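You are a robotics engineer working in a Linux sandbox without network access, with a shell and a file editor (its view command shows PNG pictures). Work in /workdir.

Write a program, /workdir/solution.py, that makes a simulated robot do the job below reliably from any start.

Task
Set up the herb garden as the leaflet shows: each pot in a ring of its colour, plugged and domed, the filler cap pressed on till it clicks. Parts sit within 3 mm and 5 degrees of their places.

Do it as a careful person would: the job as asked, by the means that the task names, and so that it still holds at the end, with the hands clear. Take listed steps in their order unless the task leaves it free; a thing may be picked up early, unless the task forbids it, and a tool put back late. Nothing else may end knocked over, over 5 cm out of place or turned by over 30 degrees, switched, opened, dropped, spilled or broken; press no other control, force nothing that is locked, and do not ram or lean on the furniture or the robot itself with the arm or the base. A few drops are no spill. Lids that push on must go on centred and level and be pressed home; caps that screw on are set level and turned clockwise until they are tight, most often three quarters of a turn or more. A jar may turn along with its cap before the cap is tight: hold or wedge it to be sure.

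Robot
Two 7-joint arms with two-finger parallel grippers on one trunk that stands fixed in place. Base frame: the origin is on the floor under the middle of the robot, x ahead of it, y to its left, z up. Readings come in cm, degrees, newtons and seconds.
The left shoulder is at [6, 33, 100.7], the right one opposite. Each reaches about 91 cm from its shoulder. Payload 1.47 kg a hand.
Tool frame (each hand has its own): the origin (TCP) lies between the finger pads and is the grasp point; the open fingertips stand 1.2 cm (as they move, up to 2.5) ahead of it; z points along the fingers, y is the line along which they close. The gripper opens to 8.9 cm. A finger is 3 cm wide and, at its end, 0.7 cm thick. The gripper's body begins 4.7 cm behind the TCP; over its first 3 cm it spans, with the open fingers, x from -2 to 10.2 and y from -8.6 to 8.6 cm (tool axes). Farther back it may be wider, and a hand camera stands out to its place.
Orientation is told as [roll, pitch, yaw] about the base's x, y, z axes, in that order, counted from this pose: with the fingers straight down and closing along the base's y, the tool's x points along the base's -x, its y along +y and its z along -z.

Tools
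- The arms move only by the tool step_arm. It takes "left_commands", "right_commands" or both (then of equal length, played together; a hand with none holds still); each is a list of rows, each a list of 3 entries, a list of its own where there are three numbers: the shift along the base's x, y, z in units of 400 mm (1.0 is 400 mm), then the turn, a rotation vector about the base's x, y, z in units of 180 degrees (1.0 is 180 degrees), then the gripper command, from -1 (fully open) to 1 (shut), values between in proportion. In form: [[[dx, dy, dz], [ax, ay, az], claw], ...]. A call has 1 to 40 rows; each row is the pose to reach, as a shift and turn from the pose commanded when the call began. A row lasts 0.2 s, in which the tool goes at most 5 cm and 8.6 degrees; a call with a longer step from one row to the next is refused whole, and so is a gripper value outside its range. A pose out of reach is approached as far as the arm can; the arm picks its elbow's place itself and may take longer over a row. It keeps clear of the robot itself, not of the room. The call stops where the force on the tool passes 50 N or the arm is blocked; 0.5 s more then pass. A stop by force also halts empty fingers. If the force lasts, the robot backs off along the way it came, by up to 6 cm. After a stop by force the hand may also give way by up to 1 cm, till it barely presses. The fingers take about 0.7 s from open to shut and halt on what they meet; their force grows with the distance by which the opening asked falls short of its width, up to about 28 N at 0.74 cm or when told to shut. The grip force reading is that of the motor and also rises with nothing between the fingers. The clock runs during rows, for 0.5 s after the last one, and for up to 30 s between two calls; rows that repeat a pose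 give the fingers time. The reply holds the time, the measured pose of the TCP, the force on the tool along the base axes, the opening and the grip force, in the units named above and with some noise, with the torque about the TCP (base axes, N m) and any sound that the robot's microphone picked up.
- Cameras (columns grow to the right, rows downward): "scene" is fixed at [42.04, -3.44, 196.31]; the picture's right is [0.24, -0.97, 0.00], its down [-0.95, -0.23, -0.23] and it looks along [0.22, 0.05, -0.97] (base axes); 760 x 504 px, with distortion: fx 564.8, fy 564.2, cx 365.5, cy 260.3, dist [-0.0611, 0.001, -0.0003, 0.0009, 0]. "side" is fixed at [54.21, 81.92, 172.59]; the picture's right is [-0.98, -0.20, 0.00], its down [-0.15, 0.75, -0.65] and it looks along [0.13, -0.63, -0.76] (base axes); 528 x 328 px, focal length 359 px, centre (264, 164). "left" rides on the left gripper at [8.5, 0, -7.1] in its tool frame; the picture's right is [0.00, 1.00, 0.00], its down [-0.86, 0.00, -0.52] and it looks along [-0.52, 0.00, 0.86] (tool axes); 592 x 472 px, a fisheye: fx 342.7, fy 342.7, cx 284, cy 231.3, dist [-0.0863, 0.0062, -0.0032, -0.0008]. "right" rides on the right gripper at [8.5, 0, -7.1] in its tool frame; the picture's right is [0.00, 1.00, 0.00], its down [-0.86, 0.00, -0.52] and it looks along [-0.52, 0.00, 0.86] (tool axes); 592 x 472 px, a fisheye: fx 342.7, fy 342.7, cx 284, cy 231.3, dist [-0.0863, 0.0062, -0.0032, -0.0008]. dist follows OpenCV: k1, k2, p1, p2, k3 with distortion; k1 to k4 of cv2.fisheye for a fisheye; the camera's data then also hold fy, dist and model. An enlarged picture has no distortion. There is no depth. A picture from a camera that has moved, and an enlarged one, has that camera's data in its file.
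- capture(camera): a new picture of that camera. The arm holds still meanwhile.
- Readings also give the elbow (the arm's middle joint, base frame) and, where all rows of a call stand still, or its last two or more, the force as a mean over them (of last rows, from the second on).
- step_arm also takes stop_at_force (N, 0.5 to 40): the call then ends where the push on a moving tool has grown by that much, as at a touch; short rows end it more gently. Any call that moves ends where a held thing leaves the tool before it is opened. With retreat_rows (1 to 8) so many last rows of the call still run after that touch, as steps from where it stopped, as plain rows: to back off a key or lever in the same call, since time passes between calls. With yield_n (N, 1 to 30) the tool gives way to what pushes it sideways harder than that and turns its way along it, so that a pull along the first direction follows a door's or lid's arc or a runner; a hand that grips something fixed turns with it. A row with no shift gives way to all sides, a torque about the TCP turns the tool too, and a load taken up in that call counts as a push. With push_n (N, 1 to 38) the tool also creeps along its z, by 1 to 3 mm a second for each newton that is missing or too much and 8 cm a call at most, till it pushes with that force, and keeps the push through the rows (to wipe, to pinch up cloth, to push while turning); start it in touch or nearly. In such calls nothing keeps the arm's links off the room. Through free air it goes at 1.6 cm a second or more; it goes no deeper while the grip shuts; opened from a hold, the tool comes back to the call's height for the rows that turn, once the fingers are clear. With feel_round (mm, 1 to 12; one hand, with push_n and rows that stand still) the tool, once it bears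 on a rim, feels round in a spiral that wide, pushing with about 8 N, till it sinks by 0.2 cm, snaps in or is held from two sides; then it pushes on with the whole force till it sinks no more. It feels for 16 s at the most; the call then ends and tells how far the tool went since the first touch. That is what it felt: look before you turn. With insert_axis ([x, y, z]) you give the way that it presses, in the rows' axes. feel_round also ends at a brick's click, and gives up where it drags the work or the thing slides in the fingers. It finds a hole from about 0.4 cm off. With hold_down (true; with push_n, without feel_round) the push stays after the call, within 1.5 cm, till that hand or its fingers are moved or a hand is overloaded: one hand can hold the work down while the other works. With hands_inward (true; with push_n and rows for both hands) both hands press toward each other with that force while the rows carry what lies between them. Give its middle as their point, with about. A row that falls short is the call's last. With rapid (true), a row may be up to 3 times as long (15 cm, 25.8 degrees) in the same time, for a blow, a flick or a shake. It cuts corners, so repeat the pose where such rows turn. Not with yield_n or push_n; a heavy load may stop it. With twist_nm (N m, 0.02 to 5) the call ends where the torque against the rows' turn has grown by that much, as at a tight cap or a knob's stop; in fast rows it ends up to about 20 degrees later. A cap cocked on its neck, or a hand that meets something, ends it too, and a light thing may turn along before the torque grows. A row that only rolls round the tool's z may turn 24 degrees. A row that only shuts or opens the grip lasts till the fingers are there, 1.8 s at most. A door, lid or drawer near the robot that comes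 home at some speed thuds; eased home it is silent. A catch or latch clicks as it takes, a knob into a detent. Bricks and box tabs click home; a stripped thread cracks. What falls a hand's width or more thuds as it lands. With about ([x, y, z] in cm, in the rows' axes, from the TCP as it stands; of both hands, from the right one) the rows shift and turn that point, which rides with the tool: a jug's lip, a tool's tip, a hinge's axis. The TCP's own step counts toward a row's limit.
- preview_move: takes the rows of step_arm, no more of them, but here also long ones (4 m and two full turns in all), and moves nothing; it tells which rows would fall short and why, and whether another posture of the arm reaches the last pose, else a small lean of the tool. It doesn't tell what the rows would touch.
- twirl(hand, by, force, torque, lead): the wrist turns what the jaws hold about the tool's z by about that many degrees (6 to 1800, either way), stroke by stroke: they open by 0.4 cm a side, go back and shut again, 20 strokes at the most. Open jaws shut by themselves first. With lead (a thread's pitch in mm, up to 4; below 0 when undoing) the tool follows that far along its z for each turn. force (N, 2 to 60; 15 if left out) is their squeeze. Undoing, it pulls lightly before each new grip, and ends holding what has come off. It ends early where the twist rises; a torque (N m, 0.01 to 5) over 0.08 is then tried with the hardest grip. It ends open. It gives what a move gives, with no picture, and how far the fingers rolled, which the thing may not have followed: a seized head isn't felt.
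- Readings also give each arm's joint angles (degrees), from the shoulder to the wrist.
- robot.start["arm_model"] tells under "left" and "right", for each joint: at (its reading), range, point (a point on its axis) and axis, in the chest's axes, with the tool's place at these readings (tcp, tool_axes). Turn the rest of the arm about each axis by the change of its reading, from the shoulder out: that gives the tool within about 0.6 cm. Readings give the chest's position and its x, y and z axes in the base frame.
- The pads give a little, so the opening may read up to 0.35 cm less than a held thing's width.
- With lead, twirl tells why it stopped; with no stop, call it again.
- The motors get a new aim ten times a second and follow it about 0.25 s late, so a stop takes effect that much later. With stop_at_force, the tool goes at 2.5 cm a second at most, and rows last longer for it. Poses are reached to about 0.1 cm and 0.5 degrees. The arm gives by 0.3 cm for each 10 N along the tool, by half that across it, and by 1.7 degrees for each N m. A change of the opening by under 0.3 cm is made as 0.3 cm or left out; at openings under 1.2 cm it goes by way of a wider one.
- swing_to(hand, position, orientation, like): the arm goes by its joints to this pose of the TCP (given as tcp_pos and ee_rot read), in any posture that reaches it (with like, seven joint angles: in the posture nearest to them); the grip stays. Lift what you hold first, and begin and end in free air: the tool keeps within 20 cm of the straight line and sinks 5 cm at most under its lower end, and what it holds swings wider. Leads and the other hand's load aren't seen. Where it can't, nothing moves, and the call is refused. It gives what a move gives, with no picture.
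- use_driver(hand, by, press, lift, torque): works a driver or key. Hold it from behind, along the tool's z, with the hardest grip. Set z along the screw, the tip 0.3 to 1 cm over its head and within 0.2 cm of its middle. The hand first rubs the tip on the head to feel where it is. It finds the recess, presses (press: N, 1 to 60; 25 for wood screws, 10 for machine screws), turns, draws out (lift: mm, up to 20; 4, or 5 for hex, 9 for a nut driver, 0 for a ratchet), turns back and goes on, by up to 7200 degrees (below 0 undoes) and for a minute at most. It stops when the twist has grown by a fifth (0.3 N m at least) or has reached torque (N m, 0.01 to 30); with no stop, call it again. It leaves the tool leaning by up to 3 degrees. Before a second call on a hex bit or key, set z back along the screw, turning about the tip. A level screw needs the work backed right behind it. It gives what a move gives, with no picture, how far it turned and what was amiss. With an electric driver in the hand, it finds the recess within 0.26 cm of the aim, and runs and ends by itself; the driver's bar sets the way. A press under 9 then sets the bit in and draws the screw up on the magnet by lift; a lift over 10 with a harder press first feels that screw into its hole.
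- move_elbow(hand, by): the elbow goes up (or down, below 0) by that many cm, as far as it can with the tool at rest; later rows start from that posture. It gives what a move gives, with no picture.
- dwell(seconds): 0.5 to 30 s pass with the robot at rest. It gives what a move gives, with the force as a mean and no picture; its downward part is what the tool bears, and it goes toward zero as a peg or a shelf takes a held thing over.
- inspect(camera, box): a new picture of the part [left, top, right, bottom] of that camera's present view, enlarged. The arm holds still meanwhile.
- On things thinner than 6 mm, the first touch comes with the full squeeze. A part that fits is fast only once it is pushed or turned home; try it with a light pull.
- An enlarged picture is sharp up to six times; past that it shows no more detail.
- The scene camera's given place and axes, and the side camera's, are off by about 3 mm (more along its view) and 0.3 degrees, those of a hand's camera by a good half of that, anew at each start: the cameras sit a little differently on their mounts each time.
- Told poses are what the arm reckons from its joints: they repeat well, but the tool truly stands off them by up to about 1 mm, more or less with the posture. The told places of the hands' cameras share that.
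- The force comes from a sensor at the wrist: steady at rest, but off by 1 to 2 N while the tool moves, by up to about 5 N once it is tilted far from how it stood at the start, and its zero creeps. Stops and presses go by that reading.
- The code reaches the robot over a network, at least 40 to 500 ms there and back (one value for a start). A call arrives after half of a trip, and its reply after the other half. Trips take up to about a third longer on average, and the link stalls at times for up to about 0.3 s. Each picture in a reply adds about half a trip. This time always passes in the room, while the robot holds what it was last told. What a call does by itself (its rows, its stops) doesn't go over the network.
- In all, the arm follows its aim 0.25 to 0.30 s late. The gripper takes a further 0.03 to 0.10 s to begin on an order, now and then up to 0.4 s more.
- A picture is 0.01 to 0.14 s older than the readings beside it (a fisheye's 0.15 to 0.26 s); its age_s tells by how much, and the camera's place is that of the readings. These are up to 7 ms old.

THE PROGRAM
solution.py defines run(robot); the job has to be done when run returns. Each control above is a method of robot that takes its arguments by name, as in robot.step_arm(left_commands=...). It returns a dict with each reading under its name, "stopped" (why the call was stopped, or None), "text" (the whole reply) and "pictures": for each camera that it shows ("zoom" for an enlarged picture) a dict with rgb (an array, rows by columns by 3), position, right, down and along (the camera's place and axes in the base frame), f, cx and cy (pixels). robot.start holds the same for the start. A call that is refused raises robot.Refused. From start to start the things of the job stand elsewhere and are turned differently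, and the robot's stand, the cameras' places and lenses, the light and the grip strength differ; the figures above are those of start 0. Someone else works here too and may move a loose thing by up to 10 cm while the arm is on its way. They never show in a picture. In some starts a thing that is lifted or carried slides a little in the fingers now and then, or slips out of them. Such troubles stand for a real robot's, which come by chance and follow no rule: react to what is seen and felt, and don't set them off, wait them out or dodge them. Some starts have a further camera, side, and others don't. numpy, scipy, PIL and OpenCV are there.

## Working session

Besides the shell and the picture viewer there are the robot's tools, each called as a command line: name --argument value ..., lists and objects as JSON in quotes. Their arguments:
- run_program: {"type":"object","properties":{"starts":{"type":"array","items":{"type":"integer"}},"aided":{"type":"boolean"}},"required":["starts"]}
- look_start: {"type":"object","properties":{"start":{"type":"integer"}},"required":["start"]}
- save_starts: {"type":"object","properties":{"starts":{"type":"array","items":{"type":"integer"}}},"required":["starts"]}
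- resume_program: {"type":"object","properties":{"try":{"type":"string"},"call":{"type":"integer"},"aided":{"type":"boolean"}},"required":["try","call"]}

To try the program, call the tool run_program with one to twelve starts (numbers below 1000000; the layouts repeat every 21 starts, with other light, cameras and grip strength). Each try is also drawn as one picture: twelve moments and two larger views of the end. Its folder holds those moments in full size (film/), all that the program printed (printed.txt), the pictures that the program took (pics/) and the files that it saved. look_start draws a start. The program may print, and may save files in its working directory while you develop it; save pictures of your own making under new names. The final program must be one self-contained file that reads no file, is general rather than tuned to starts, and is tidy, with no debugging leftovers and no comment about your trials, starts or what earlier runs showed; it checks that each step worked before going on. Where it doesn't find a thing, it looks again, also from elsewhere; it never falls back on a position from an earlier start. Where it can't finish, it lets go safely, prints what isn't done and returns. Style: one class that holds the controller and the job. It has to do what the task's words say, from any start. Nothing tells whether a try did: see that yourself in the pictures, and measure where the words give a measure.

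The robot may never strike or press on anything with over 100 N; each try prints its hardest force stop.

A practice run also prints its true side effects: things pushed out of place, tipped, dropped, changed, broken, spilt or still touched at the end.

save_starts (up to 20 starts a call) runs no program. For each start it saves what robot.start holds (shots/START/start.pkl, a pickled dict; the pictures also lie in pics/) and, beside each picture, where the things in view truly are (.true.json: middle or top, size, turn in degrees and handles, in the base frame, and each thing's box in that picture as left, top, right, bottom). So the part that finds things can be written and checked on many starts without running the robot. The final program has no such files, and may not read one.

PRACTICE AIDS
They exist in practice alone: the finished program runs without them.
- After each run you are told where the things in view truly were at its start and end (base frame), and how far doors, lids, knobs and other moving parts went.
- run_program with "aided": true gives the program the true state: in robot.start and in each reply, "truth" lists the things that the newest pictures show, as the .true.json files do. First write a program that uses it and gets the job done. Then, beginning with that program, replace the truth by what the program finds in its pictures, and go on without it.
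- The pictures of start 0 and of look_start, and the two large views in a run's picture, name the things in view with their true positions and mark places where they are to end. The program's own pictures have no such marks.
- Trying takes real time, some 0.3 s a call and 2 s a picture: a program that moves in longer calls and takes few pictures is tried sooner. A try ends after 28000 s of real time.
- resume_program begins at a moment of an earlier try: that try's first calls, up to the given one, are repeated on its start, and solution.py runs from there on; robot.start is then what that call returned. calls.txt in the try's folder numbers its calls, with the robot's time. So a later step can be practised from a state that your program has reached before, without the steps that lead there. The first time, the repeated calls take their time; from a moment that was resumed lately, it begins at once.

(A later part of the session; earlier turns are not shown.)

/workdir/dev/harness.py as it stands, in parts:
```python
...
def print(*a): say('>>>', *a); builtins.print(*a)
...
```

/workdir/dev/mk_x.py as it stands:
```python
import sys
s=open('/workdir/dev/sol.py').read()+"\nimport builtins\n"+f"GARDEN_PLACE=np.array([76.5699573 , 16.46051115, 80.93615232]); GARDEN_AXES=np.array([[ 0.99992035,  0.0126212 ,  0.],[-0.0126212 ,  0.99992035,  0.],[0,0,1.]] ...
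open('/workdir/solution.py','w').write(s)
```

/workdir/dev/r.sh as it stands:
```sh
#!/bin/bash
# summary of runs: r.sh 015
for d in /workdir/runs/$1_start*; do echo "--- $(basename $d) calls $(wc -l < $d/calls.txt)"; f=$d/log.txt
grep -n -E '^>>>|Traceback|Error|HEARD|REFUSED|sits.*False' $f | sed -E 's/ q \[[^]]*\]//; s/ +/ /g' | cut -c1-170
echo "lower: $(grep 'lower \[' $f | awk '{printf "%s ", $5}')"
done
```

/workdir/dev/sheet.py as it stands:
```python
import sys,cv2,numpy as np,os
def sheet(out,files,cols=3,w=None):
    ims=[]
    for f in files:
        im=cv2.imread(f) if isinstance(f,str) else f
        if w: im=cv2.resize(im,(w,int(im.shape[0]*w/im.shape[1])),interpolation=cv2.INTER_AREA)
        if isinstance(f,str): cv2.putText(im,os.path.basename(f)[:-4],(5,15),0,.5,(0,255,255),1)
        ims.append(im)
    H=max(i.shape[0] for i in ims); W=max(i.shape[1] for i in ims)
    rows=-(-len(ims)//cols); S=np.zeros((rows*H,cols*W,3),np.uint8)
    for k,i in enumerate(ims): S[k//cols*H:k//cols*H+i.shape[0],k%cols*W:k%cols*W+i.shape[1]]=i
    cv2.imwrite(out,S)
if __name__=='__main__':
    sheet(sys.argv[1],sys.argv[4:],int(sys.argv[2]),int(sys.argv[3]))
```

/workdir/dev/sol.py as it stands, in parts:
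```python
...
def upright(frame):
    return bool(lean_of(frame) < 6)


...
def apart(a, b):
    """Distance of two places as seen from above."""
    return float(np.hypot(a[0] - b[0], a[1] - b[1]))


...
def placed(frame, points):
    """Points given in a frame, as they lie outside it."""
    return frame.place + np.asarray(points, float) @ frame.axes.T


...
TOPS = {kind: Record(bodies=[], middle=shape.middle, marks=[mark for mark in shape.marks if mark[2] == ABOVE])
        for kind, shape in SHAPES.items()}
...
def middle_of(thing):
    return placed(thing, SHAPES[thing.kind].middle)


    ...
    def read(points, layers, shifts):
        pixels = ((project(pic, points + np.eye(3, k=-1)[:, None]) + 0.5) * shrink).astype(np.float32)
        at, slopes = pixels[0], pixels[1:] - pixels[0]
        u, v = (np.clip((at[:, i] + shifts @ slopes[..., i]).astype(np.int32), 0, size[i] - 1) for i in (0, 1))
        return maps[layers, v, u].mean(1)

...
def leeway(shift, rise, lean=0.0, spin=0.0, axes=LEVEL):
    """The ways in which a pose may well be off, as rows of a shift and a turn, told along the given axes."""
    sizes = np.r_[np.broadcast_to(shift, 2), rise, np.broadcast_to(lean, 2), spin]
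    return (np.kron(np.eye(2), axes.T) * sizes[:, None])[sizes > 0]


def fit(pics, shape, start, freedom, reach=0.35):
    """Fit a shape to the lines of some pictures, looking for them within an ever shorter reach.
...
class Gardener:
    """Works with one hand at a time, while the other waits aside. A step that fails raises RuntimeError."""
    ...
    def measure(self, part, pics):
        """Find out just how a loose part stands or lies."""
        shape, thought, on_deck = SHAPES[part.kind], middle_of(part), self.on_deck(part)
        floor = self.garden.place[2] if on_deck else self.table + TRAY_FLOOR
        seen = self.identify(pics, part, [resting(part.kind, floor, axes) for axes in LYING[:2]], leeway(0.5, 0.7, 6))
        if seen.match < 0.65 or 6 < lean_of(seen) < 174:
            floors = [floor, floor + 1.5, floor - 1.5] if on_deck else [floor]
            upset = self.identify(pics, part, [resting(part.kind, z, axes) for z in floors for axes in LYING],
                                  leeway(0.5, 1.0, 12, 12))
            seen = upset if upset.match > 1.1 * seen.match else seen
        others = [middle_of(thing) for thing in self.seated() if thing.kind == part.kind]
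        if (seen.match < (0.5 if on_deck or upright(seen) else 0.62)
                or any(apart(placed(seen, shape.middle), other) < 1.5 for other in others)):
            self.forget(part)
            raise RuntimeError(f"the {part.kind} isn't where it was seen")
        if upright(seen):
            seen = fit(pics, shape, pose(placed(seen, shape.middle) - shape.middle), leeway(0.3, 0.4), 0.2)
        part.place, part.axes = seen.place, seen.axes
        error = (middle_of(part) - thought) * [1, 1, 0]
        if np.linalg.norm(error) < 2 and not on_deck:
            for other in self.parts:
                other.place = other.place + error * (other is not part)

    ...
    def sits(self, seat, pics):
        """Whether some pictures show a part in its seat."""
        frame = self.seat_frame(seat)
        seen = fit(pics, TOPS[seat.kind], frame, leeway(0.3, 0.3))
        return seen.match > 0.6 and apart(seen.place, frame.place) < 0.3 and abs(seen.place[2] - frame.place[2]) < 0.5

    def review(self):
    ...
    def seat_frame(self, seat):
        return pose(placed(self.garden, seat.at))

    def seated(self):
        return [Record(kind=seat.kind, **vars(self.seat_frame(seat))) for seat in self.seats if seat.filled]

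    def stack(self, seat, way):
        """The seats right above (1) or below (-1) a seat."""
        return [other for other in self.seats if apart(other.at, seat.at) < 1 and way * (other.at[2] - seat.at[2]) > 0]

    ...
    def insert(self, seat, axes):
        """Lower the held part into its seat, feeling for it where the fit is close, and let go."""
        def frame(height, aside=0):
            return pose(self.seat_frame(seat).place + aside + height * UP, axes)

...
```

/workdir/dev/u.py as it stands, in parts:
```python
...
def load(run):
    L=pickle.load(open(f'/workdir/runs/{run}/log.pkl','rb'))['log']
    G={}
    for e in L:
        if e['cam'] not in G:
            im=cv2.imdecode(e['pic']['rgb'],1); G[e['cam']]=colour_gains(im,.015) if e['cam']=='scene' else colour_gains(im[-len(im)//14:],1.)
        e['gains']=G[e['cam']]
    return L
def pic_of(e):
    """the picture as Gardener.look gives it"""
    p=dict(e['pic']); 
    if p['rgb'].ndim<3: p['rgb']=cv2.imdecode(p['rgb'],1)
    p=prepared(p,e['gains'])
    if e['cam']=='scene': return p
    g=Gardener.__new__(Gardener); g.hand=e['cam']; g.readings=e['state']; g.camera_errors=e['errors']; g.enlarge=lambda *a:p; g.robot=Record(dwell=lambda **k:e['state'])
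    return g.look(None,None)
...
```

run_program --starts '[206,207,208,210,211,212]' --aided true

```text
start 206: the program ran to its end; ended at 732 s after 603 calls; force stops 0; side effects: none; picture: runs/019_start206/film.png
truly, at the start (base frame, cm): herb garden tank middle [76.2, 13.0, 78.7], turned -90.0 degrees; pot deck middle [78.2, 43.0, 79.3], turned -90.0 degrees; green net pot middle [58.0, 52.0, 78.5], turned -90.0 degrees; peat plug middle [62.1, 23.5, 78.9], turned -90.0 degrees; grow dome middle [57.7, -5.5, 78.7], turned -90.0 degrees; yellow net pot middle [58.0, 34.0, 78.5], turned -90.0 degrees; peat plug middle [52.6, 20.3, 78.5], turned 52.0 degrees; grow dome middle [65.1, -10.9, 78.7], turned -90.0 degrees; purple net pot middle [65.2, 43.0, 78.5], turned -90.0 degrees; peat plug middle [62.1, 15.5, 78.9], turned -90.0 degrees; grow dome middle [57.7, -16.3, 78.7], turned -90.0 degrees; purple net pot middle [65.2, 52.0, 78.5], turned -90.0 degrees; peat plug middle [57.3, 11.5, 78.9], turned -90.0 degrees; grow dome middle [64.7, -19.4, 78.7], turned 5.0 degrees; green net pot middle [65.2, 34.0, 78.5], turned -90.0 degrees; peat plug middle [62.1, 7.5, 78.9], turned -90.0 degrees
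truly, at the end (base frame, cm): herb garden tank middle [76.1, 13.0, 78.7], turned -90.0 degrees; pot deck middle [76.1, 12.9, 82.1], turned -90.0 degrees; green net pot middle [80.1, 22.4, 80.3], turned -119.0 degrees; peat plug middle [80.1, 22.3, 81.1], turned -86.0 degrees; grow dome middle [80.1, 22.3, 83.6], turned -60.0 degrees; yellow net pot middle [72.3, 7.4, 80.3], turned -90.0 degrees; peat plug middle [72.4, 22.4, 81.1], turned 65.0 degrees; grow dome middle [72.3, 22.4, 83.6], turned -51.0 degrees; purple net pot middle [80.1, 7.3, 80.3], turned -121.0 degrees; peat plug middle [80.0, 14.8, 81.1], turned -84.0 degrees; grow dome middle [80.1, 14.9, 83.6], turned -60.0 degrees; purple net pot middle [72.3, 22.4, 80.3], turned -120.0 degrees; peat plug middle [72.3, 14.9, 81.1], turned -91.0 degrees; grow dome middle [72.3, 14.9, 83.6], turned 25.0 degrees; green net pot middle [72.3, 14.9, 80.3], turned -110.0 degrees; peat plug middle [80.0, 7.3, 81.1], turned -93.0 degrees
Looking again: the fingers missed the plug.
The herb garden is set up.

start 207: the program ran to its end; ended at 744 s after 599 calls; force stops 0; side effects: none; picture: runs/019_start207/film.png
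truly, at the start (base frame, cm): herb garden tank middle [76.2, 13.0, 78.7], turned -90.0 degrees; pot deck middle [78.2, 43.0, 79.3], turned -90.0 degrees; green net pot middle [58.0, 52.0, 78.5], turned -90.0 degrees; peat plug middle [62.1, 23.5, 78.9], turned -90.0 degrees; grow dome middle [59.9, -6.1, 78.7], turned -89.0 degrees; yellow net pot middle [58.0, 34.0, 78.5], turned -90.0 degrees; peat plug middle [57.3, 19.5, 78.9], turned -90.0 degrees; grow dome middle [67.4, -11.3, 78.7], turned -89.0 degrees; purple net pot middle [65.2, 43.0, 78.5], turned -90.0 degrees; peat plug middle [62.1, 15.5, 78.9], turned -90.0 degrees; grow dome middle [60.1, -13.6, 78.7], turned -26.0 degrees; purple net pot middle [65.2, 52.0, 78.5], turned -90.0 degrees; peat plug middle [52.7, 9.9, 78.5], turned 40.0 degrees; grow dome middle [67.7, -22.1, 78.7], turned -89.0 degrees; green net pot middle [65.2, 34.0, 78.5], turned -90.0 degrees; peat plug middle [62.1, 7.5, 78.9], turned -90.0 degrees
truly, at the end (base frame, cm): herb garden tank middle [76.2, 13.0, 78.7], turned -90.0 degrees; pot deck middle [76.2, 13.0, 82.1], turned -90.0 degrees; green net pot middle [80.2, 22.5, 80.3], turned -118.0 degrees; peat plug middle [80.2, 22.5, 81.1], turned -88.0 degrees; grow dome middle [80.2, 22.5, 83.6], turned -58.0 degrees; yellow net pot middle [72.3, 7.6, 80.3], turned -91.0 degrees; peat plug middle [72.4, 22.6, 81.1], turned -88.0 degrees; grow dome middle [72.4, 22.6, 83.6], turned -50.0 degrees; purple net pot middle [80.1, 7.4, 80.3], turned -126.0 degrees; peat plug middle [80.1, 15.0, 81.1], turned -82.0 degrees; grow dome middle [80.2, 15.0, 83.6], turned 4.0 degrees; purple net pot middle [72.4, 22.6, 80.3], turned -121.0 degrees; peat plug middle [72.3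, 15.1, 81.1], turned 52.0 degrees; grow dome middle [72.4, 15.0, 83.6], turned -49.0 degrees; green net pot middle [72.3, 15.1, 80.3], turned -106.0 degrees; peat plug middle [80.1, 7.4, 81.1], turned -92.0 degrees
Looking again: the fingers missed the pot.
The herb garden is set up.

start 208: the program ran to its end; ended at 713 s after 572 calls; force stops 0; side effects: none; picture: runs/019_start208/film.png
truly, at the start (base frame, cm): herb garden tank middle [81.2, 8.0, 78.7], turned -90.0 degrees; pot deck middle [81.5, 38.4, 79.3], turned -89.0 degrees; green net pot middle [61.1, 46.9, 78.5], turned -89.0 degrees; peat plug middle [67.1, 18.5, 78.9], turned -90.0 degrees; grow dome middle [62.7, -10.5, 78.7], turned -90.0 degrees; yellow net pot middle [61.6, 28.9, 78.5], turned -89.0 degrees; peat plug middle [62.3, 14.5, 78.9], turned -90.0 degrees; grow dome middle [70.1, -15.9, 78.7], turned -90.0 degrees; purple net pot middle [68.5, 38.1, 78.5], turned -89.0 degrees; peat plug middle [67.1, 10.5, 78.9], turned -90.0 degrees; grow dome middle [62.7, -21.3, 78.7], turned -90.0 degrees; purple net pot middle [68.3, 47.1, 78.5], turned -89.0 degrees; peat plug middle [62.3, 6.5, 78.9], turned -90.0 degrees; grow dome middle [70.2, -24.9, 78.7], turned 102.0 degrees; green net pot middle [69.8, 26.5, 78.5], turned 83.0 degrees; peat plug middle [67.1, 2.5, 78.9], turned -90.0 degrees
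truly, at the end (base frame, cm): herb garden tank middle [81.1, 8.0, 78.7], turned -90.0 degrees; pot deck middle [81.2, 8.0, 82.1], turned -90.0 degrees; green net pot middle [85.2, 17.4, 80.3], turned -109.0 degrees; peat plug middle [85.3, 17.4, 81.1], turned -88.0 degrees; grow dome middle [85.1, 17.4, 83.6], turned -60.0 degrees; yellow net pot middle [77.2, 2.5, 80.3], turned -89.0 degrees; peat plug middle [77.5, 17.6, 81.1], turned -83.0 degrees; grow dome middle [77.4, 17.5, 83.6], turned -51.0 degrees; purple net pot middle [85.1, 2.4, 80.3], turned -109.0 degrees; peat plug middle [85.1, 10.0, 81.1], turned -92.0 degrees; grow dome middle [85.0, 9.9, 83.6], turned -50.0 degrees; purple net pot middle [77.4, 17.5, 80.3], turned -111.0 degrees; peat plug middle [77.3, 10.0, 81.1], turned -80.0 degrees; grow dome middle [77.3, 10.1, 83.6], turned 142.0 degrees; green net pot middle [77.3, 10.1, 80.3], turned 73.0 degrees; peat plug middle [84.9, 2.4, 81.1], turned -80.0 degrees
The herb garden is set up.

start 210: the program ran to its end; ended at 723 s after 599 calls; force stops 0; side effects: none; picture: runs/019_start210/film.png
truly, at the start (base frame, cm): herb garden tank middle [81.2, 8.0, 78.7], turned -90.0 degrees; pot deck middle [83.2, 38.0, 79.3], turned -90.0 degrees; green net pot middle [63.0, 47.0, 78.5], turned -90.0 degrees; peat plug middle [65.2, 17.9, 78.9], turned -85.0 degrees; grow dome middle [63.1, -11.6, 78.7], turned -88.0 degrees; yellow net pot middle [62.9, 28.0, 78.5], turned 0.0 degrees; peat plug middle [60.8, 13.5, 78.9], turned -85.0 degrees; grow dome middle [70.7, -16.7, 78.7], turned -88.0 degrees; purple net pot middle [70.2, 38.0, 78.5], turned -90.0 degrees; peat plug middle [65.9, 10.0, 78.9], turned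 -85.0 degrees; grow dome middle [63.5, -22.4, 78.7], turned -88.0 degrees; purple net pot middle [70.2, 47.0, 78.5], turned -90.0 degrees; peat plug middle [61.4, 5.6, 78.9], turned -85.0 degrees; grow dome middle [71.1, -27.5, 78.7], turned -88.0 degrees; green net pot middle [70.2, 29.0, 78.5], turned -90.0 degrees; peat plug middle [66.5, 2.0, 78.9], turned -85.0 degrees
truly, at the end (base frame, cm): herb garden tank middle [81.2, 8.0, 78.7], turned -90.0 degrees; pot deck middle [81.2, 7.9, 82.1], turned -90.0 degrees; green net pot middle [85.2, 17.4, 80.3], turned -111.0 degrees; peat plug middle [85.1, 17.5, 81.1], turned -85.0 degrees; grow dome middle [85.2, 17.4, 83.6], turned -57.0 degrees; yellow net pot middle [77.3, 2.4, 80.3], turned 10.0 degrees; peat plug middle [77.5, 17.5, 81.1], turned -76.0 degrees; grow dome middle [77.5, 17.5, 83.6], turned -37.0 degrees; purple net pot middle [85.1, 2.3, 80.3], turned -110.0 degrees; peat plug middle [85.1, 9.9, 81.1], turned -86.0 degrees; grow dome middle [85.2, 9.9, 83.6], turned -47.0 degrees; purple net pot middle [77.4, 17.4, 80.3], turned -111.0 degrees; peat plug middle [77.4, 9.8, 81.1], turned -75.0 degrees; grow dome middle [77.3, 9.9, 83.6], turned -58.0 degrees; green net pot middle [77.3, 9.9, 80.3], turned -109.0 degrees; peat plug middle [85.1, 2.4, 81.1], turned -75.0 degrees
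Looking again: the fingers missed the dome.
The herb garden is set up.

start 211: the program ran to its end; ended at 674 s after 564 calls; force stops 0; side effects: none; picture: runs/019_start211/film.png
truly, at the start (base frame, cm): herb garden tank middle [76.2, 8.0, 78.7], turned -90.0 degrees; pot deck middle [77.2, 37.8, 79.3], turned -91.0 degrees; green net pot middle [57.1, 47.1, 78.5], turned -91.0 degrees; peat plug middle [62.1, 18.5, 78.9], turned -90.0 degrees; grow dome middle [59.0, -11.7, 78.7], turned -90.0 degrees; yellow net pot middle [56.9, 29.1, 78.5], turned -91.0 degrees; peat plug middle [56.5, 12.8, 78.9], turned 171.0 degrees; grow dome middle [66.5, -17.0, 78.7], turned -90.0 degrees; purple net pot middle [64.2, 38.0, 78.5], turned -91.0 degrees; peat plug middle [62.1, 10.5, 78.9], turned -90.0 degrees; grow dome middle [59.3, -19.0, 78.7], turned 104.0 degrees; purple net pot middle [64.3, 47.0, 78.5], turned -91.0 degrees; peat plug middle [57.3, 6.5, 78.9], turned -90.0 degrees; grow dome middle [66.5, -27.8, 78.7], turned -90.0 degrees; green net pot middle [64.1, 29.0, 78.5], turned -91.0 degrees; peat plug middle [62.1, 2.5, 78.9], turned -90.0 degrees
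truly, at the end (base frame, cm): herb garden tank middle [76.1, 8.0, 78.7], turned -90.0 degrees; pot deck middle [76.2, 7.9, 82.1], turned -90.0 degrees; green net pot middle [80.2, 17.5, 80.3], turned -120.0 degrees; peat plug middle [80.2, 17.4, 81.1], turned -88.0 degrees; grow dome middle [80.2, 17.4, 83.6], turned -60.0 degrees; yellow net pot middle [72.3, 2.4, 80.3], turned -90.0 degrees; peat plug middle [72.3, 17.5, 81.1], turned -177.0 degrees; grow dome middle [72.4, 17.5, 83.6], turned -59.0 degrees; purple net pot middle [80.1, 2.4, 80.3], turned -111.0 degrees; peat plug middle [80.2, 10.0, 81.1], turned -92.0 degrees; grow dome middle [80.2, 9.9, 83.6], turned 124.0 degrees; purple net pot middle [72.4, 17.4, 80.3], turned -112.0 degrees; peat plug middle [72.4, 10.0, 81.1], turned -80.0 degrees; grow dome middle [72.3, 10.0, 83.6], turned -29.0 degrees; green net pot middle [72.4, 9.9, 80.3], turned -110.0 degrees; peat plug middle [80.1, 2.4, 81.1], turned -80.0 degrees
The herb garden is set up.

start 212: the program ran to its end; ended at 781 s after 592 calls; force stops 0; side effects: none; picture: runs/019_start212/film.png
truly, at the start (base frame, cm): herb garden tank middle [76.4, 18.2, 78.7], turned -91.0 degrees; pot deck middle [78.2, 48.0, 79.3], turned -90.0 degrees; green net pot middle [58.0, 57.0, 78.5], turned -90.0 degrees; peat plug middle [62.1, 28.5, 78.9], turned -90.0 degrees; grow dome middle [62.1, -2.5, 78.7], turned -101.0 degrees; yellow net pot middle [58.0, 39.0, 78.5], turned -90.0 degrees; peat plug middle [57.3, 24.5, 78.9], turned -90.0 degrees; grow dome middle [68.4, -9.1, 78.7], turned -101.0 degrees; purple net pot middle [65.2, 48.0, 78.5], turned -90.0 degrees; peat plug middle [62.1, 20.5, 78.9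], turned -90.0 degrees; grow dome middle [60.2, -13.1, 78.7], turned -101.0 degrees; purple net pot middle [65.2, 57.0, 78.5], turned -90.0 degrees; peat plug middle [56.1, 13.6, 78.9], turned -110.0 degrees; grow dome middle [66.2, -18.5, 78.7], turned -18.0 degrees; green net pot middle [65.2, 39.0, 78.5], turned -90.0 degrees; peat plug middle [62.1, 12.5, 78.9], turned -90.0 degrees
truly, at the end (base frame, cm): herb garden tank middle [76.4, 18.2, 78.7], turned -91.0 degrees; pot deck middle [76.5, 18.3, 82.1], turned -91.0 degrees; green net pot middle [80.6, 27.7, 80.3], turned -110.0 degrees; peat plug middle [80.7, 27.7, 81.1], turned -90.0 degrees; grow dome middle [80.7, 27.7, 83.6], turned -71.0 degrees; yellow net pot middle [72.5, 12.7, 80.3], turned -101.0 degrees; peat plug middle [72.8, 27.8, 81.1], turned -80.0 degrees; grow dome middle [72.8, 27.8, 83.6], turned -50.0 degrees; purple net pot middle [80.3, 12.7, 80.3], turned -130.0 degrees; peat plug middle [80.5, 20.1, 81.1], turned -88.0 degrees; grow dome middle [80.5, 20.1, 83.6], turned -71.0 degrees; purple net pot middle [72.8, 27.8, 80.3], turned -110.0 degrees; peat plug middle [72.7, 20.2, 81.1], turned -68.0 degrees; grow dome middle [72.7, 20.4, 83.6], turned 12.0 degrees; green net pot middle [72.7, 20.4, 80.3], turned -108.0 degrees; peat plug middle [80.4, 12.7, 81.1], turned -91.0 degrees
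Looking again: the fingers missed the pot.
The herb garden is set up.
```

```bash
cd /workdir; bash dev/r.sh 019 | cut -c1-200; python3 dev/margins.py 019 | grep -v -E ' err| xy| z |^grip' | cut -c1-175
```

```text
--- 019_start206 calls 603
341:>>> Looking again: the fingers missed the plug.
899: press_cap<attempt<fill_seats r [72.82, 2.45, 85.7] w 0.0 20.9 F [-7.5, -3.5, 25.8] t 713.4 HEARD snap 
922:>>> The herb garden is set up.
lower: -0.25 -0.10 -0.10 -0.05 -0.13 -0.16 -0.06 -0.07 -0.06 0.02 -0.06 -0.04 -0.01 -0.03 -0.08 -0.00 -0.01 -0.04 0.08 0.56 -0.03 
--- 019_start207 calls 599
132:>>> Looking again: the fingers missed the pot.
881: press_cap<attempt<fill_seats r [72.65, 2.55, 85.59] w 0.0 22.5 F [-7.2, -5.8, 26.3] t 723.4 HEARD snap 
904:>>> The herb garden is set up.
lower: -0.21 -0.21 -0.16 -0.14 -0.16 -0.16 -0.12 -0.17 -0.07 -0.15 -0.12 -0.13 -0.11 -0.15 -0.05 -0.07 -0.12 -0.12 -0.10 0.32 
--- 019_start208 calls 572
842: press_cap<attempt<fill_seats r [77.52, -2.52, 85.7] w 0.0 21.2 F [-7.6, -3.6, 19.8] t 693.4 HEARD snap 
865:>>> The herb garden is set up.
lower: -0.14 -0.16 -0.14 -0.03 -0.16 -0.05 -0.06 -0.02 -0.08 0.03 -0.05 -0.04 0.04 0.01 0.01 -0.01 -0.09 -0.09 0.02 0.36 0.47 -0.20 
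--- 019_start210 calls 599
731:>>> Looking again: the fingers missed the dome.
875: press_cap<attempt<fill_seats r [77.61, -2.73, 85.67] w 0.0 22.2 F [-8.6, -3.5, 26.4] t 702.4 HEARD snap 
898:>>> The herb garden is set up.
lower: -0.13 -0.15 -0.18 -0.07 -0.14 -0.08 -0.08 -0.06 0.01 -0.06 -0.03 -0.02 -0.03 -0.05 -0.08 -0.04 -0.15 0.02 -0.11 -0.15 
--- 019_start211 calls 564
825: press_cap<attempt<fill_seats r [72.7, -2.7, 85.71] w 0.0 21.8 F [-9.4, -4.6, 20.0] t 655.2 HEARD snap 
848:>>> The herb garden is set up.
lower: -0.15 -0.22 -0.20 -0.15 -0.19 -0.24 -0.16 -0.13 -0.08 -0.10 -0.12 -0.12 -0.17 -0.10 -0.14 -0.19 -0.12 -0.14 -0.05 -0.20 
--- 019_start212 calls 592
229:>>> Looking again: the fingers missed the pot.
882: press_cap<attempt<fill_seats r [72.56, 7.82, 85.76] w 0.0 22.2 F [-8.2, -5.5, 20.3] t 760.0 HEARD snap 
905:>>> The herb garden is set up.
lower: -0.23 -0.22 -0.20 -0.17 -0.21 -0.24 -0.23 -0.16 -0.16 -0.14 -0.14 -0.09 -0.15 -0.11 -0.07 -0.03 -0.08 -0.11 -0.17 -0.18 
calibrate<park None m                      n  12  min 0.76 0.76 q10 0.76 med 0.79 q90 0.83 max 0.83 0.84  start206:8 start212:4
identify cap                               n   6  min 0.99 0.99 q10 0.99 med 0.99 q90 1.00 max 1.00 1.00  start206:859 start212:848
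identify deck                              n  12  min 0.93 0.94 q10 0.94 med 0.98 q90 1.00 max 1.00 1.00  start211:23 start208:52
identify dome                              n  45  min 0.53 0.58 q10 0.60 med 0.69 q90 0.76 max 0.77 0.78  start212:783 start211:562
identify garden                            n  28  min 0.76 0.76 q10 0.78 med 0.85 q90 0.92 max 0.93 0.93  start210:809 start207:578
identify plug                              n  37  min 0.89 0.91 q10 0.96 med 0.98 q90 0.98 max 0.99 0.99  start207:482 start211:331
identify pot                               n  39  min 0.55 0.86 q10 0.91 med 0.93 q90 0.95 max 0.96 0.96  start212:278 start207:91
identify tank                              n   6  min 0.96 0.96 q10 0.96 med 0.96 q90 0.96 max 0.96 0.97  start206:15 start208:15
lower cap                                  n   9  min -0.20 -0.20 q10 -0.20 med -0.03 q90 0.49 max 0.47 0.56  start208:830 start206:879
lower deck                                 n   6  min -0.25 -0.23 q10 -0.24 med -0.18 q90 -0.14 max -0.14 -0.13  start206:45 start210:45
lower dome                                 n  36  min -0.19 -0.17 q10 -0.15 med -0.08 q90 0.01 max 0.02 0.08  start211:646 start206:811
lower plug                                 n  36  min -0.17 -0.17 q10 -0.15 med -0.08 q90 0.00 max 0.03 0.04  start207:406 start208:512
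lower pot                                  n  36  min -0.24 -0.24 q10 -0.22 med -0.16 q90 -0.06 max -0.05 -0.03  start211:241 start208:176
measure<fill cap m                         n   6  min 0.99 0.99 q10 0.99 med 0.99 q90 1.00 max 1.00 1.00  start206:860 start212:849
measure<fill dome m                        n  37  min 0.53 0.61 q10 0.64 med 0.70 q90 0.76 max 0.77 0.80  start212:784 start211:563
measure<fill plug m                        n  37  min 0.89 0.91 q10 0.97 med 0.98 q90 0.99 max 0.99 0.99  start207:483 start211:396
measure<fill pot m                         n  38  min 0.83 0.86 q10 0.91 med 0.93 q90 0.95 max 0.96 0.96  start212:222 start208:157
refit_garden<insert garden m               n 114  min 0.51 0.55 q10 0.71 med 0.83 q90 0.95 max 0.99 0.99  start206:873 start208:235
refit_hold<insert cap m                    n   6  min 0.43 0.51 q10 0.47 med 0.56 q90 0.78 max 0.71 0.85  start208:811 start210:857
refit_hold<insert dome m                   n  36  min 0.34 0.36 q10 0.42 med 0.60 q90 0.69 max 0.73 0.76  start211:740 start211:705
refit_hold<insert plug m                   n  36  min 0.55 0.63 q10 0.66 med 0.73 q90 0.81 max 0.83 0.89  start206:567 start211:346
refit_hold<insert pot m                    n  36  min 0.72 0.73 q10 0.80 med 0.90 q90 0.95 max 0.96 0.97  start208:236 start210:267
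refit_hold<seat_deck deck m                n   6  min 0.93 0.98 q10 0.96 med 0.99 q90 1.00 max 1.00 1.00  start211:34 start208:34
sits<fill cap m                            n   6  min 1.00 1.00 q10 1.00 med 1.00 q90 1.00 max 1.00 1.00  start206:890 start212:874
sits<fill dome m                           n  36  min 0.88 0.92 q10 0.96 med 1.00 q90 1.00 max 1.00 1.00  start208:651 start212:807
sits<fill plug m                           n  36  min 0.82 0.85 q10 0.90 med 0.95 q90 0.97 max 1.00 1.00  start212:477 start210:481
sits<fill pot m                            n  36  min 0.76 0.77 q10 0.78 med 0.81 q90 0.90 max 0.92 0.97  start207:235 start208:278
sits<review dome m                         n  77  min 0.85 0.85 q10 0.92 med 1.00 q90 1.00 max 1.00 1.00  start206:827 start212:902
sits<review plug m                         n  37  min 0.62 0.74 q10 0.80 med 0.85 q90 0.90 max 0.95 0.99  start206:589 start212:588
sits<review pot m                          n  47  min 0.82 0.84 q10 0.87 med 0.91 q90 0.96 max 0.98 0.99  start206:348 start208:298
width cap                                  n   6  min 3.00 3.04 q10 3.02 med 3.04 q90 3.08 max 3.07 3.09  start210:848 start208:800
width deck                                 n   6  min 2.03 2.05 q10 2.04 med 2.08 q90 2.08 max 2.08 2.08  start212:28 start211:28
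width dome                                 n  36  min 4.85 4.86 q10 4.87 med 4.94 q90 5.00 max 5.01 5.01  start207:687 start210:780
width plug                                 n  36  min 3.03 3.07 q10 3.07 med 3.12 q90 3.16 max 3.16 3.17  start210:335 start206:558
width pot                                  n  36  min 4.12 4.13 q10 4.13 med 4.16 q90 4.21 max 4.24 4.24  start207:97 start211:260
```

```bash
cd /workdir; sed -n '779,785p' runs/019_start212/log.txt | cut -c1-150; sed -n '274,281p' runs/019_start212/log.txt | cut -c1-150; sed -n '582,600p' runs/019_start206/log.txt | grep -v '== sits' | cut -c1-150; a=$(sed -n '779,785p' runs/019_start212/log.txt | grep PIC | awk '{print $2}'); b=$(sed -n '274,281p' runs/019_start212/log.txt | grep PIC | awk '{print $2}'); python3 dev/u.py 019_start212 4 450 $a $b; cp v/a.png v/b.png;  c=$(sed -n '578,590p' runs/019_start206/log.txt | grep PIC | awk '{print $2}');  python3 dev/u.py 019_start206 2 800 $c
```

```text
  PIC 135 fill<attempt<fill_seats left
  travel<look_from<look_twice l [62.1, -26.25, 91.6] w 8.88 0.0 F [0.4, 0.2, -0.7] q [40, 54, 11, 59, -13, 33, 6] t 675.7   
  PIC 136 fill<attempt<fill_seats left
== identify [0.1s] dome m 0.58 n 129 [65.06, -29.45, 76.37] lean 1.5 true: none near
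== identify [0.4s] dome m 0.53 n 119 [65.08, -29.41, 76.38] lean 2.4 true: none near
    fit measure<fill<attempt dome m 0.53 n 118 moved [-0.01, 0.02, 0.04] [0.0, 0.0, 0.0] true: none near
== choose [0.5s] dome left cost 0.88 az/tilt [(-60, 45), (-10, 45)] to [72.6, 12.6, 81.3] lean 0
  travel<look_from<look_twice l [55.57, 53.19, 92.29] w 8.88 0.0 F [0.2, 0.2, -0.2] q [-21, 1, -1, 136, 0, 13, 0] t 235.7   
  PIC 55 fill<attempt<fill_seats left
  travel<look_from<look_twice l [63.02, 56.18, 92.33] w 8.88 0.0 F [0.0, 0.0, -0.4] q [-21, 14, -1, 119, 1, 17, -1] t 238.6   
  PIC 56 fill<attempt<fill_seats left
== identify [0.1s] pot m 0.55 n 141 [65.88, 57.75, 76.37] lean 8.6 err [0.22, -0.14] dz -0.03 truetilt 0
== identify [0.5s] pot m 0.94 n 242 [66.18, 57.42, 76.39] lean 0.9 err [0.25, -0.16] dz -0.01 truetilt 0
    fit measure<fill<attempt pot m 0.94 n 241 moved [-0.01, 0.01, -0.01] [0.0, 0.0, 0.0] err [0.24, -0.15] dz -0.02 truetilt 0
== choose [0.2s] pot left cost 0.28 az/tilt [(20, 30), (-20, 30)] to [80.5, 12.4, 78.3] lean 0
  travel<look_from<look_twice l [73.3, 13.81, 106.38] w 8.9 0.1 F [-0.1, -0.1, -0.2] q [8, 22, 10, 84, -6, 44, 3] t 463.2   
  PIC 102 find_large<review<fill_seats left
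== identify [0.4s] garden m 0.87 n 624 [76.21, 11.26, 80.92] lean 0.0 err [0.0, 0.01] dz -0.08 truetilt 0 dyaw 0.1
    fit sits<review<fill_seats plug m 0.79 n 63 moved [0.04, -0.03, -0.06] [0.0, 0.0, 0.0] err [-0.08, 0.08] dz -0.19 truetilt 0
    fit sits<review<fill_seats plug m 0.80 n 64 moved [0.08, 0.03, -0.04] [0.0, 0.0, 0.0] err [-0.04, 0.03] dz -0.17 truetilt 0
    fit sits<review<fill_seats plug m 0.62 n 50 moved [-0.06, -0.02, -0.08] [0.0, 0.0, 0.0] err [-0.06, -0.01] dz -0.21 truetilt 0
    fit sits<review<fill_seats plug m 0.90 n 72 moved [0.05, -0.05, -0.02] [0.0, 0.0, 0.0] err [-0.05, 0.05] dz -0.15 truetilt 0
    fit sits<review<fill_seats plug m 0.74 n 59 moved [-0.04, -0.03, -0.04] [0.0, 0.0, 0.0] err [-0.03, -0.02] dz -0.17 truetilt 0
    fit sits<review<fill_seats plug m 0.84 n 67 moved [-0.06, -0.04, -0.06] [0.0, 0.0, 0.0] true: none near
  swing<park<overviews l [34.62, 62.48, 107.65] w 8.9 0.0 F [-0.1, -0.1, 0.4] q [-45, -36, -1, 142, -1, 43, 1] t 467.7   
  PIC 103 overviews<survey<fill_seats scene
  PIC 104 overviews<survey<fill_seats scene
  PIC 105 overviews<survey<fill_seats scene
```

View /workdir/v/b.png

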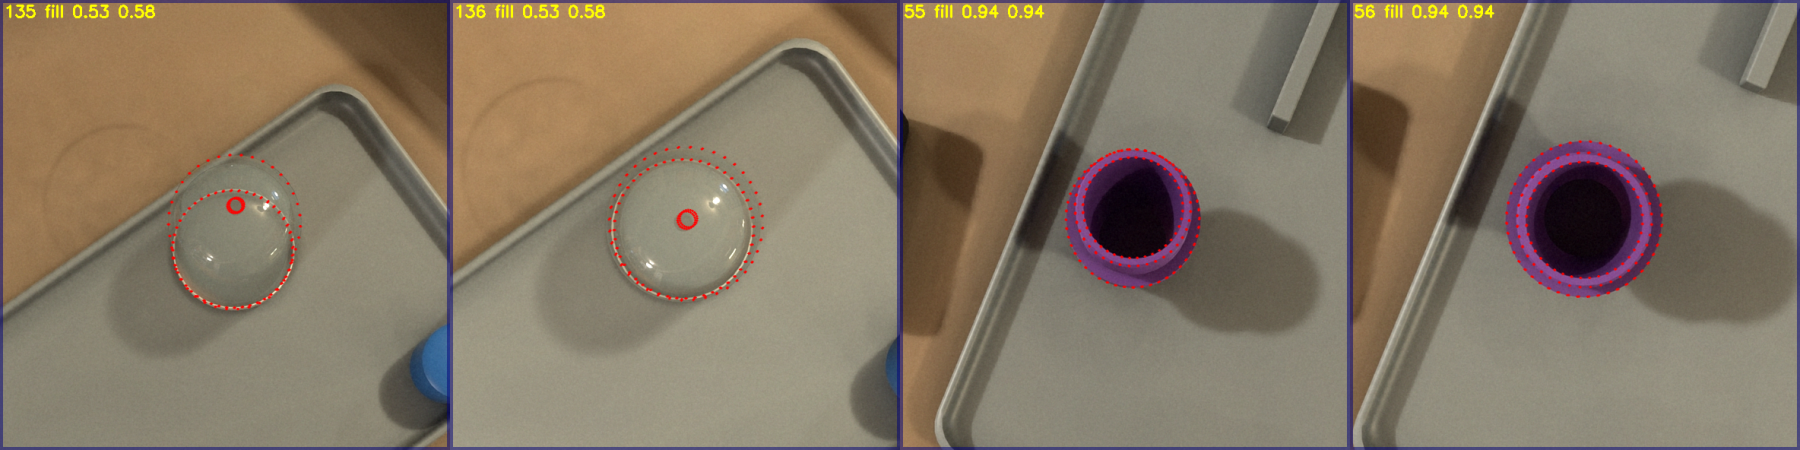

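View /workdir/v/a.png

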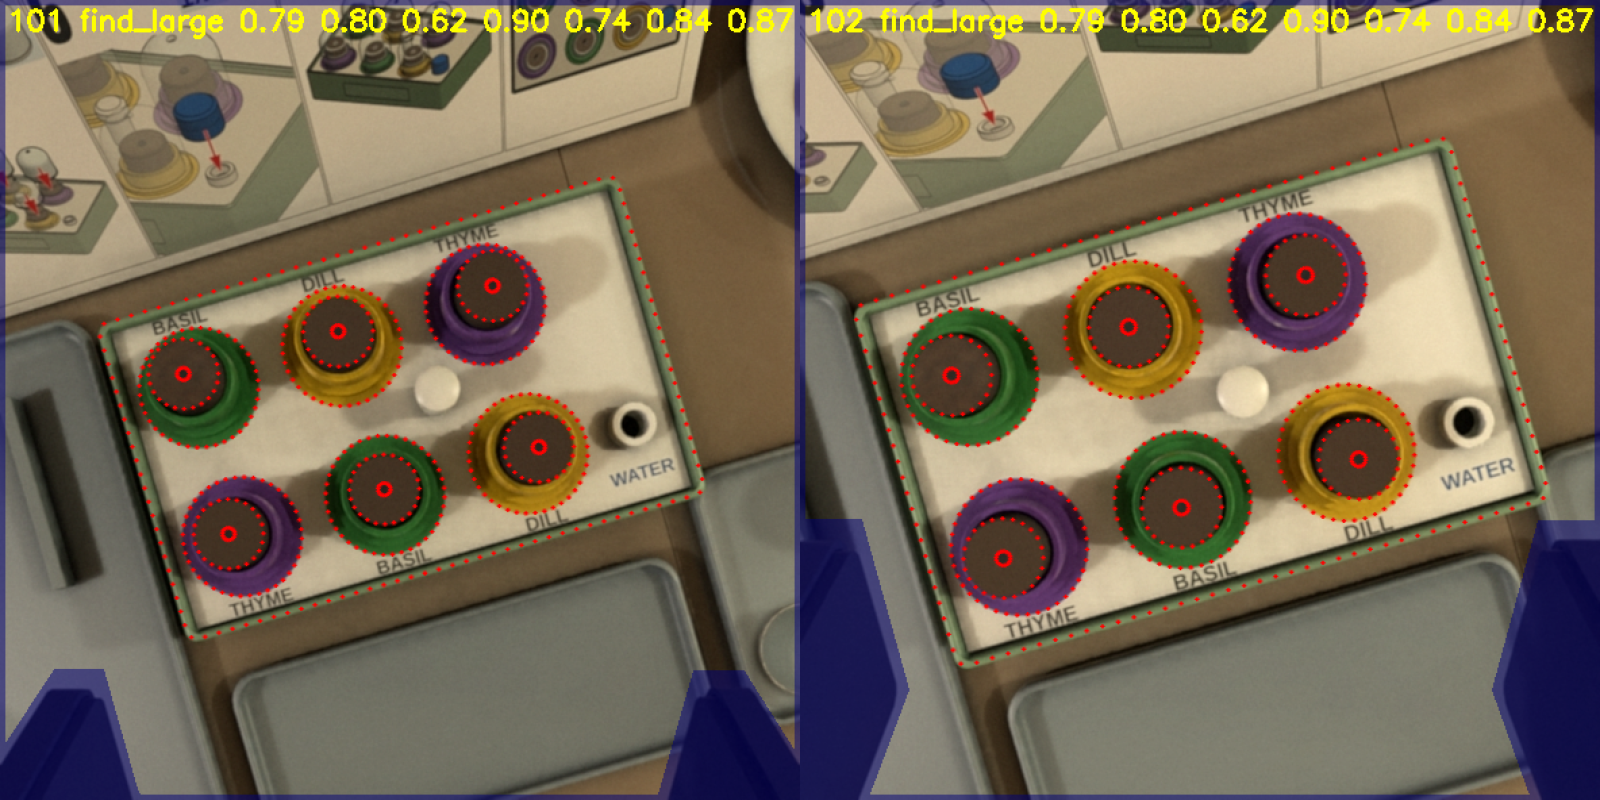

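```bash
cd /workdir; python3 - <<'EOF'
import re,glob,collections
D=collections.defaultdict(list)
for f in sorted(glob.glob('runs/01[5-9]_start*/log.txt')):
    L=open(f).read().split('\n')
    for n,l in enumerate(L):
        m=re.match(r">>> Looking again: the (\w+) isn't where it was seen",l)
        if m:
            ids=[re.match(r'== identify \S+ (\w+) m ([\d.]+) n (\d+) ?(\[[^]]*\])? ?(lean \S+)?(.*)',x) for x in L[n-3:n]]
            D[m[1]].append(f.split('/')[1][:3]+':'+' '.join(f"{i[2]}/{(i[5] or 'lean -')[5:]}" for i in ids if i))
for k in D: print(k,D[k])
EOF
cat > dev/a23.py <<'EOF'
import sys,time; sys.path.insert(0,'/workdir/dev')
from u import *
import collections
N=collections.defaultdict(list)
for run in sys.argv[1:]:
    L=load(run)
    for i,e in enumerate(L):
        two=e['tag'].startswith('find_large') and L[i-1]['tag']==e['tag'] and e['cam']!='scene'
        one=any(f['who'].startswith('sits<fill') for f in e['fits'])
        if (two or one) and e['seats']:
            g=Gardener(Record(start={})); g.garden=e['garden']; g.seats=[Record(**s) for s in e['seats']]
            pics=[pic_of(x) for x in (L[i-1:i+1] if two else [e])]
            if two: seats=[s for s in g.seats if not s.filled and all(o.filled for o in g.stack(s,-1))]
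            else:
                f=[f for f in e['fits'] if f['who'].startswith('sits<fill')][0]
                seats=[o for s in g.seats if np.linalg.norm(g.seat_frame(s).place-f['start'].place)<.3 for o in g.stack(s,1)[:1]]
            for s in seats:
                fr=g.seat_frame(s); r=fit(pics,TOPS[s.kind],fr,leeway(.3,.3))
                N[s.kind,len(pics)].append(round(r.match,2) if apart(r.place,fr.place)<.3 and abs(r.place[2]-fr.place[2])<.5 else 0)
for k in N: print(k,len(N[k]),sorted(N[k])[-8:])
EOF
python3 dev/a23.py $(cd runs; ls -d 019_start* 018_start20[0-3])
```

```text
pot ['016:0.27/6.8 0.39/19.9', '016:0.30/10.8 0.37/20.1', '016:0.34/8.5 0.55/16.6', '016:0.39/6.7 0.57/16.2', '016:0.29/10.2 0.35/17.7', '016:0.32/10.7 0.35/16.9', '017:0.30/7.7 0.45/41.5']
plug ['016:0.10/3.5 0.32/96.6', '016:0.20/2.3 0.36/92.0', '016:0.41/6.9 0.81/4.7', '016:0.50/4.1 0.74/5.0', '016:0.12/5.6 0.31/78.9', '016:0.10/7.2 0.29/80.5', '016:0.19/11.6 0.37/88.6', '016:0.31/8.7 0.42/92.9', '016:0.24/0.6 0.40/88.2']
dome ['016:0.00/- 0.37/92.2', '016:0.82/0.1', '016:0.00/- 0.41/96.2', '016:0.00/- 0.41/92.3', '016:0.83/0.0', '016:0.83/0.0', '016:0.22/7.7 0.39/99.2', '016:0.85/0.1', '016:0.79/0.2', '016:0.83/0.1', '016:0.75/0.3', '016:0.00/- 0.43/91.9', '016:0.00/- 0.40/86.9', '016:0.10/2.1 0.36/90.9', '016:0.18/4.1 0.38/93.3', '016:0.00/- 0.18/98.8', '016:0.00/- 0.30/86.1', '016:0.13/5.9 0.23/94.6', '016:0.00/- 0.41/90.5', '016:0.12/2.4 0.39/93.5', '016:0.00/- 0.13/93.6']
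('plug', 1) 60 [0.37, 0.38, 0.38, 0.39, 0.4, 0.4, 0.43, 0.44]
('plug', 2) 73 [0.33, 0.33, 0.33, 0.33, 0.34, 0.34, 0.36, 0.4]
('cap', 2) 35 [0.37, 0.38, 0.39, 0.4, 0.41, 0.42, 0.43, 0.47]
('dome', 1) 60 [0.01, 0.02, 0.1, 1.0, 1.0, 1.0, 1.0, 1.0]
('dome', 2) 61 [0.5, 0.5, 0.5, 0.5, 0.5, 0.5, 0.51, 0.51]
('pot', 2) 11 [0.32, 0.37, 0.37, 0.38, 0.42, 0.43, 0.46, 0.5]
```

```bash
cd /workdir; python3 - <<'EOF'
s=open('/workdir/dev/sol.py').read()
def rep(a,b):
    global s
    assert s.count(a)==1,(s.count(a),a)
    s=s.replace(a,b)
rep('''        others = [middle_of(thing) for thing in self.seated() if thing.kind == part.kind]
        if (seen.match < (0.5 if on_deck or upright(seen) else 0.62)
                or any(apart(placed(seen, shape.middle), other) < 1.5 for other in others)):
''','''        wanted = 0.5 if on_deck or upright(seen) else 0.62
        if part.kind == "dome" and upright(seen):
            wanted = 0.4  # clear plastic shows few of its lines
        others = [middle_of(thing) for thing in self.seated() if thing.kind == part.kind]
        if seen.match < wanted or any(apart(placed(seen, shape.middle), other) < 1.5 for other in others):
''')
rep('''        return seen.match > 0.6 and apart(seen.place, frame.place) < 0.3 and abs(seen.place[2] - frame.place[2]) < 0.5
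''','''        return seen.match > 0.55 and apart(seen.place, frame.place) < 0.3 and abs(seen.place[2] - frame.place[2]) < 0.5
''')
open('/workdir/dev/sol.py','w').write(s)
import ast,re,collections
t=ast.parse(s)
names=collections.Counter(n.id for n in ast.walk(t) if isinstance(n,ast.Name) and isinstance(n.ctx,ast.Load))
attrs=collections.Counter(n.attr for n in ast.walk(t) if isinstance(n,ast.Attribute) and isinstance(n.ctx,ast.Load))
for n in t.body:
    if isinstance(n,ast.FunctionDef) and not names[n.name]: print('unused fn',n.name)
    if isinstance(n,ast.Assign):
        for x in ast.walk(n.targets[0]):
            if isinstance(x,ast.Name) and not names[x.id]: print('unused const',x.id)
    if isinstance(n,(ast.Import,ast.ImportFrom)):
        for a in n.names:
            if not names[a.asname or a.name]: print('unused import',a.name)
    if isinstance(n,ast.ClassDef):
        for m in n.body:
            if isinstance(m,ast.FunctionDef) and not attrs[m.name]: print('unused method',m.name)
for f in ast.walk(t):
    if isinstance(f,ast.FunctionDef):
        st={n.id for n in ast.walk(f) if isinstance(n,ast.Name) and isinstance(n.ctx,ast.Store)}|{a.arg for a in f.args.args}
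        ld={n.id for n in ast.walk(f) if isinstance(n,ast.Name) and isinstance(n.ctx,ast.Load)}
        if st-ld-{'_'}: print(f.name,'unused locals',st-ld-{'_'})
for n in ast.walk(t):
    if isinstance(n,ast.Call) and getattr(n.func,'id','')=='Record':
        for k in n.keywords:
            if k.arg and not attrs[k.arg]: print('unused field',k.arg)
    if isinstance(n,ast.Attribute) and isinstance(n.ctx,ast.Store) and not attrs[n.attr]: print('unused attr',n.attr)
print([m.name for c in t.body if isinstance(c,ast.ClassDef) for m in c.body if isinstance(m,ast.FunctionDef) and not ast.get_docstring(m)])
print([m.name for m in t.body if isinstance(m,ast.FunctionDef) and not ast.get_docstring(m)])
EOF
awk 'length>120' dev/sol.py; grep -n '#' dev/sol.py | grep -v -- '-----'
```

```text
unused method __init__
unused fn run
identify unused locals {'self'}
['__init__', 'tool', 'opening', 'send', 'travel', 'nearest_hand', 'on_deck', 'forget', 'reopen', 'seat_frame', 'seated', 'take', 'release', 'set_down', 'run']
['heading', 'angle_of', 'lean_of', 'upright', 'nested', 'inverse', 'raised', 'circle', 'lattice', 'middle_of', 'sort_of', 'sample', 'colour_mask', 'tool_of', 'in_reach', 'run']
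105:COLOURS = {  # hue from, hue to, saturation from, saturation to
111:WHITE = np.array([1.09, 1.0, 0.9])  # in the room's warm light
118:# The deck's frame lies at the foot of its knob, x toward the back row and y away from the filler.
119:# The tank's frame is that of a deck that sits in it. The frame of a round part lies in the middle of its foot.
125:# A shape has convex bodies, whose outline shows; marks, which are loops of points with the kind of line that they
126:# show as and the elevations that they show from; points inside its paint; and the size of the finest detail
127:# (grain) that a search has to heed.
170:# What is sure to show of a seated part.
174:# How an upright part is taken: its width there, the height that the pads go down to and by how much a tray's rim
175:# may stop them short of it, how far their corner may stand back from its axis, and the room left on the way down.
176:# A fallen part is taken at one of its waists (a width and a height each) or, if they are flat, by its ends.
190:# The height of a seated part's foot over the deck, how far over that lies the rim that it has to pass, the play
191:# that it has in that rim, and at how many places of the pattern below it is tried after each look.
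200:# The axes that a round part may come to rest with: on its foot, on its head, askew or on its side.
874:            wanted = 0.4  # clear plastic shows few of its lines
```

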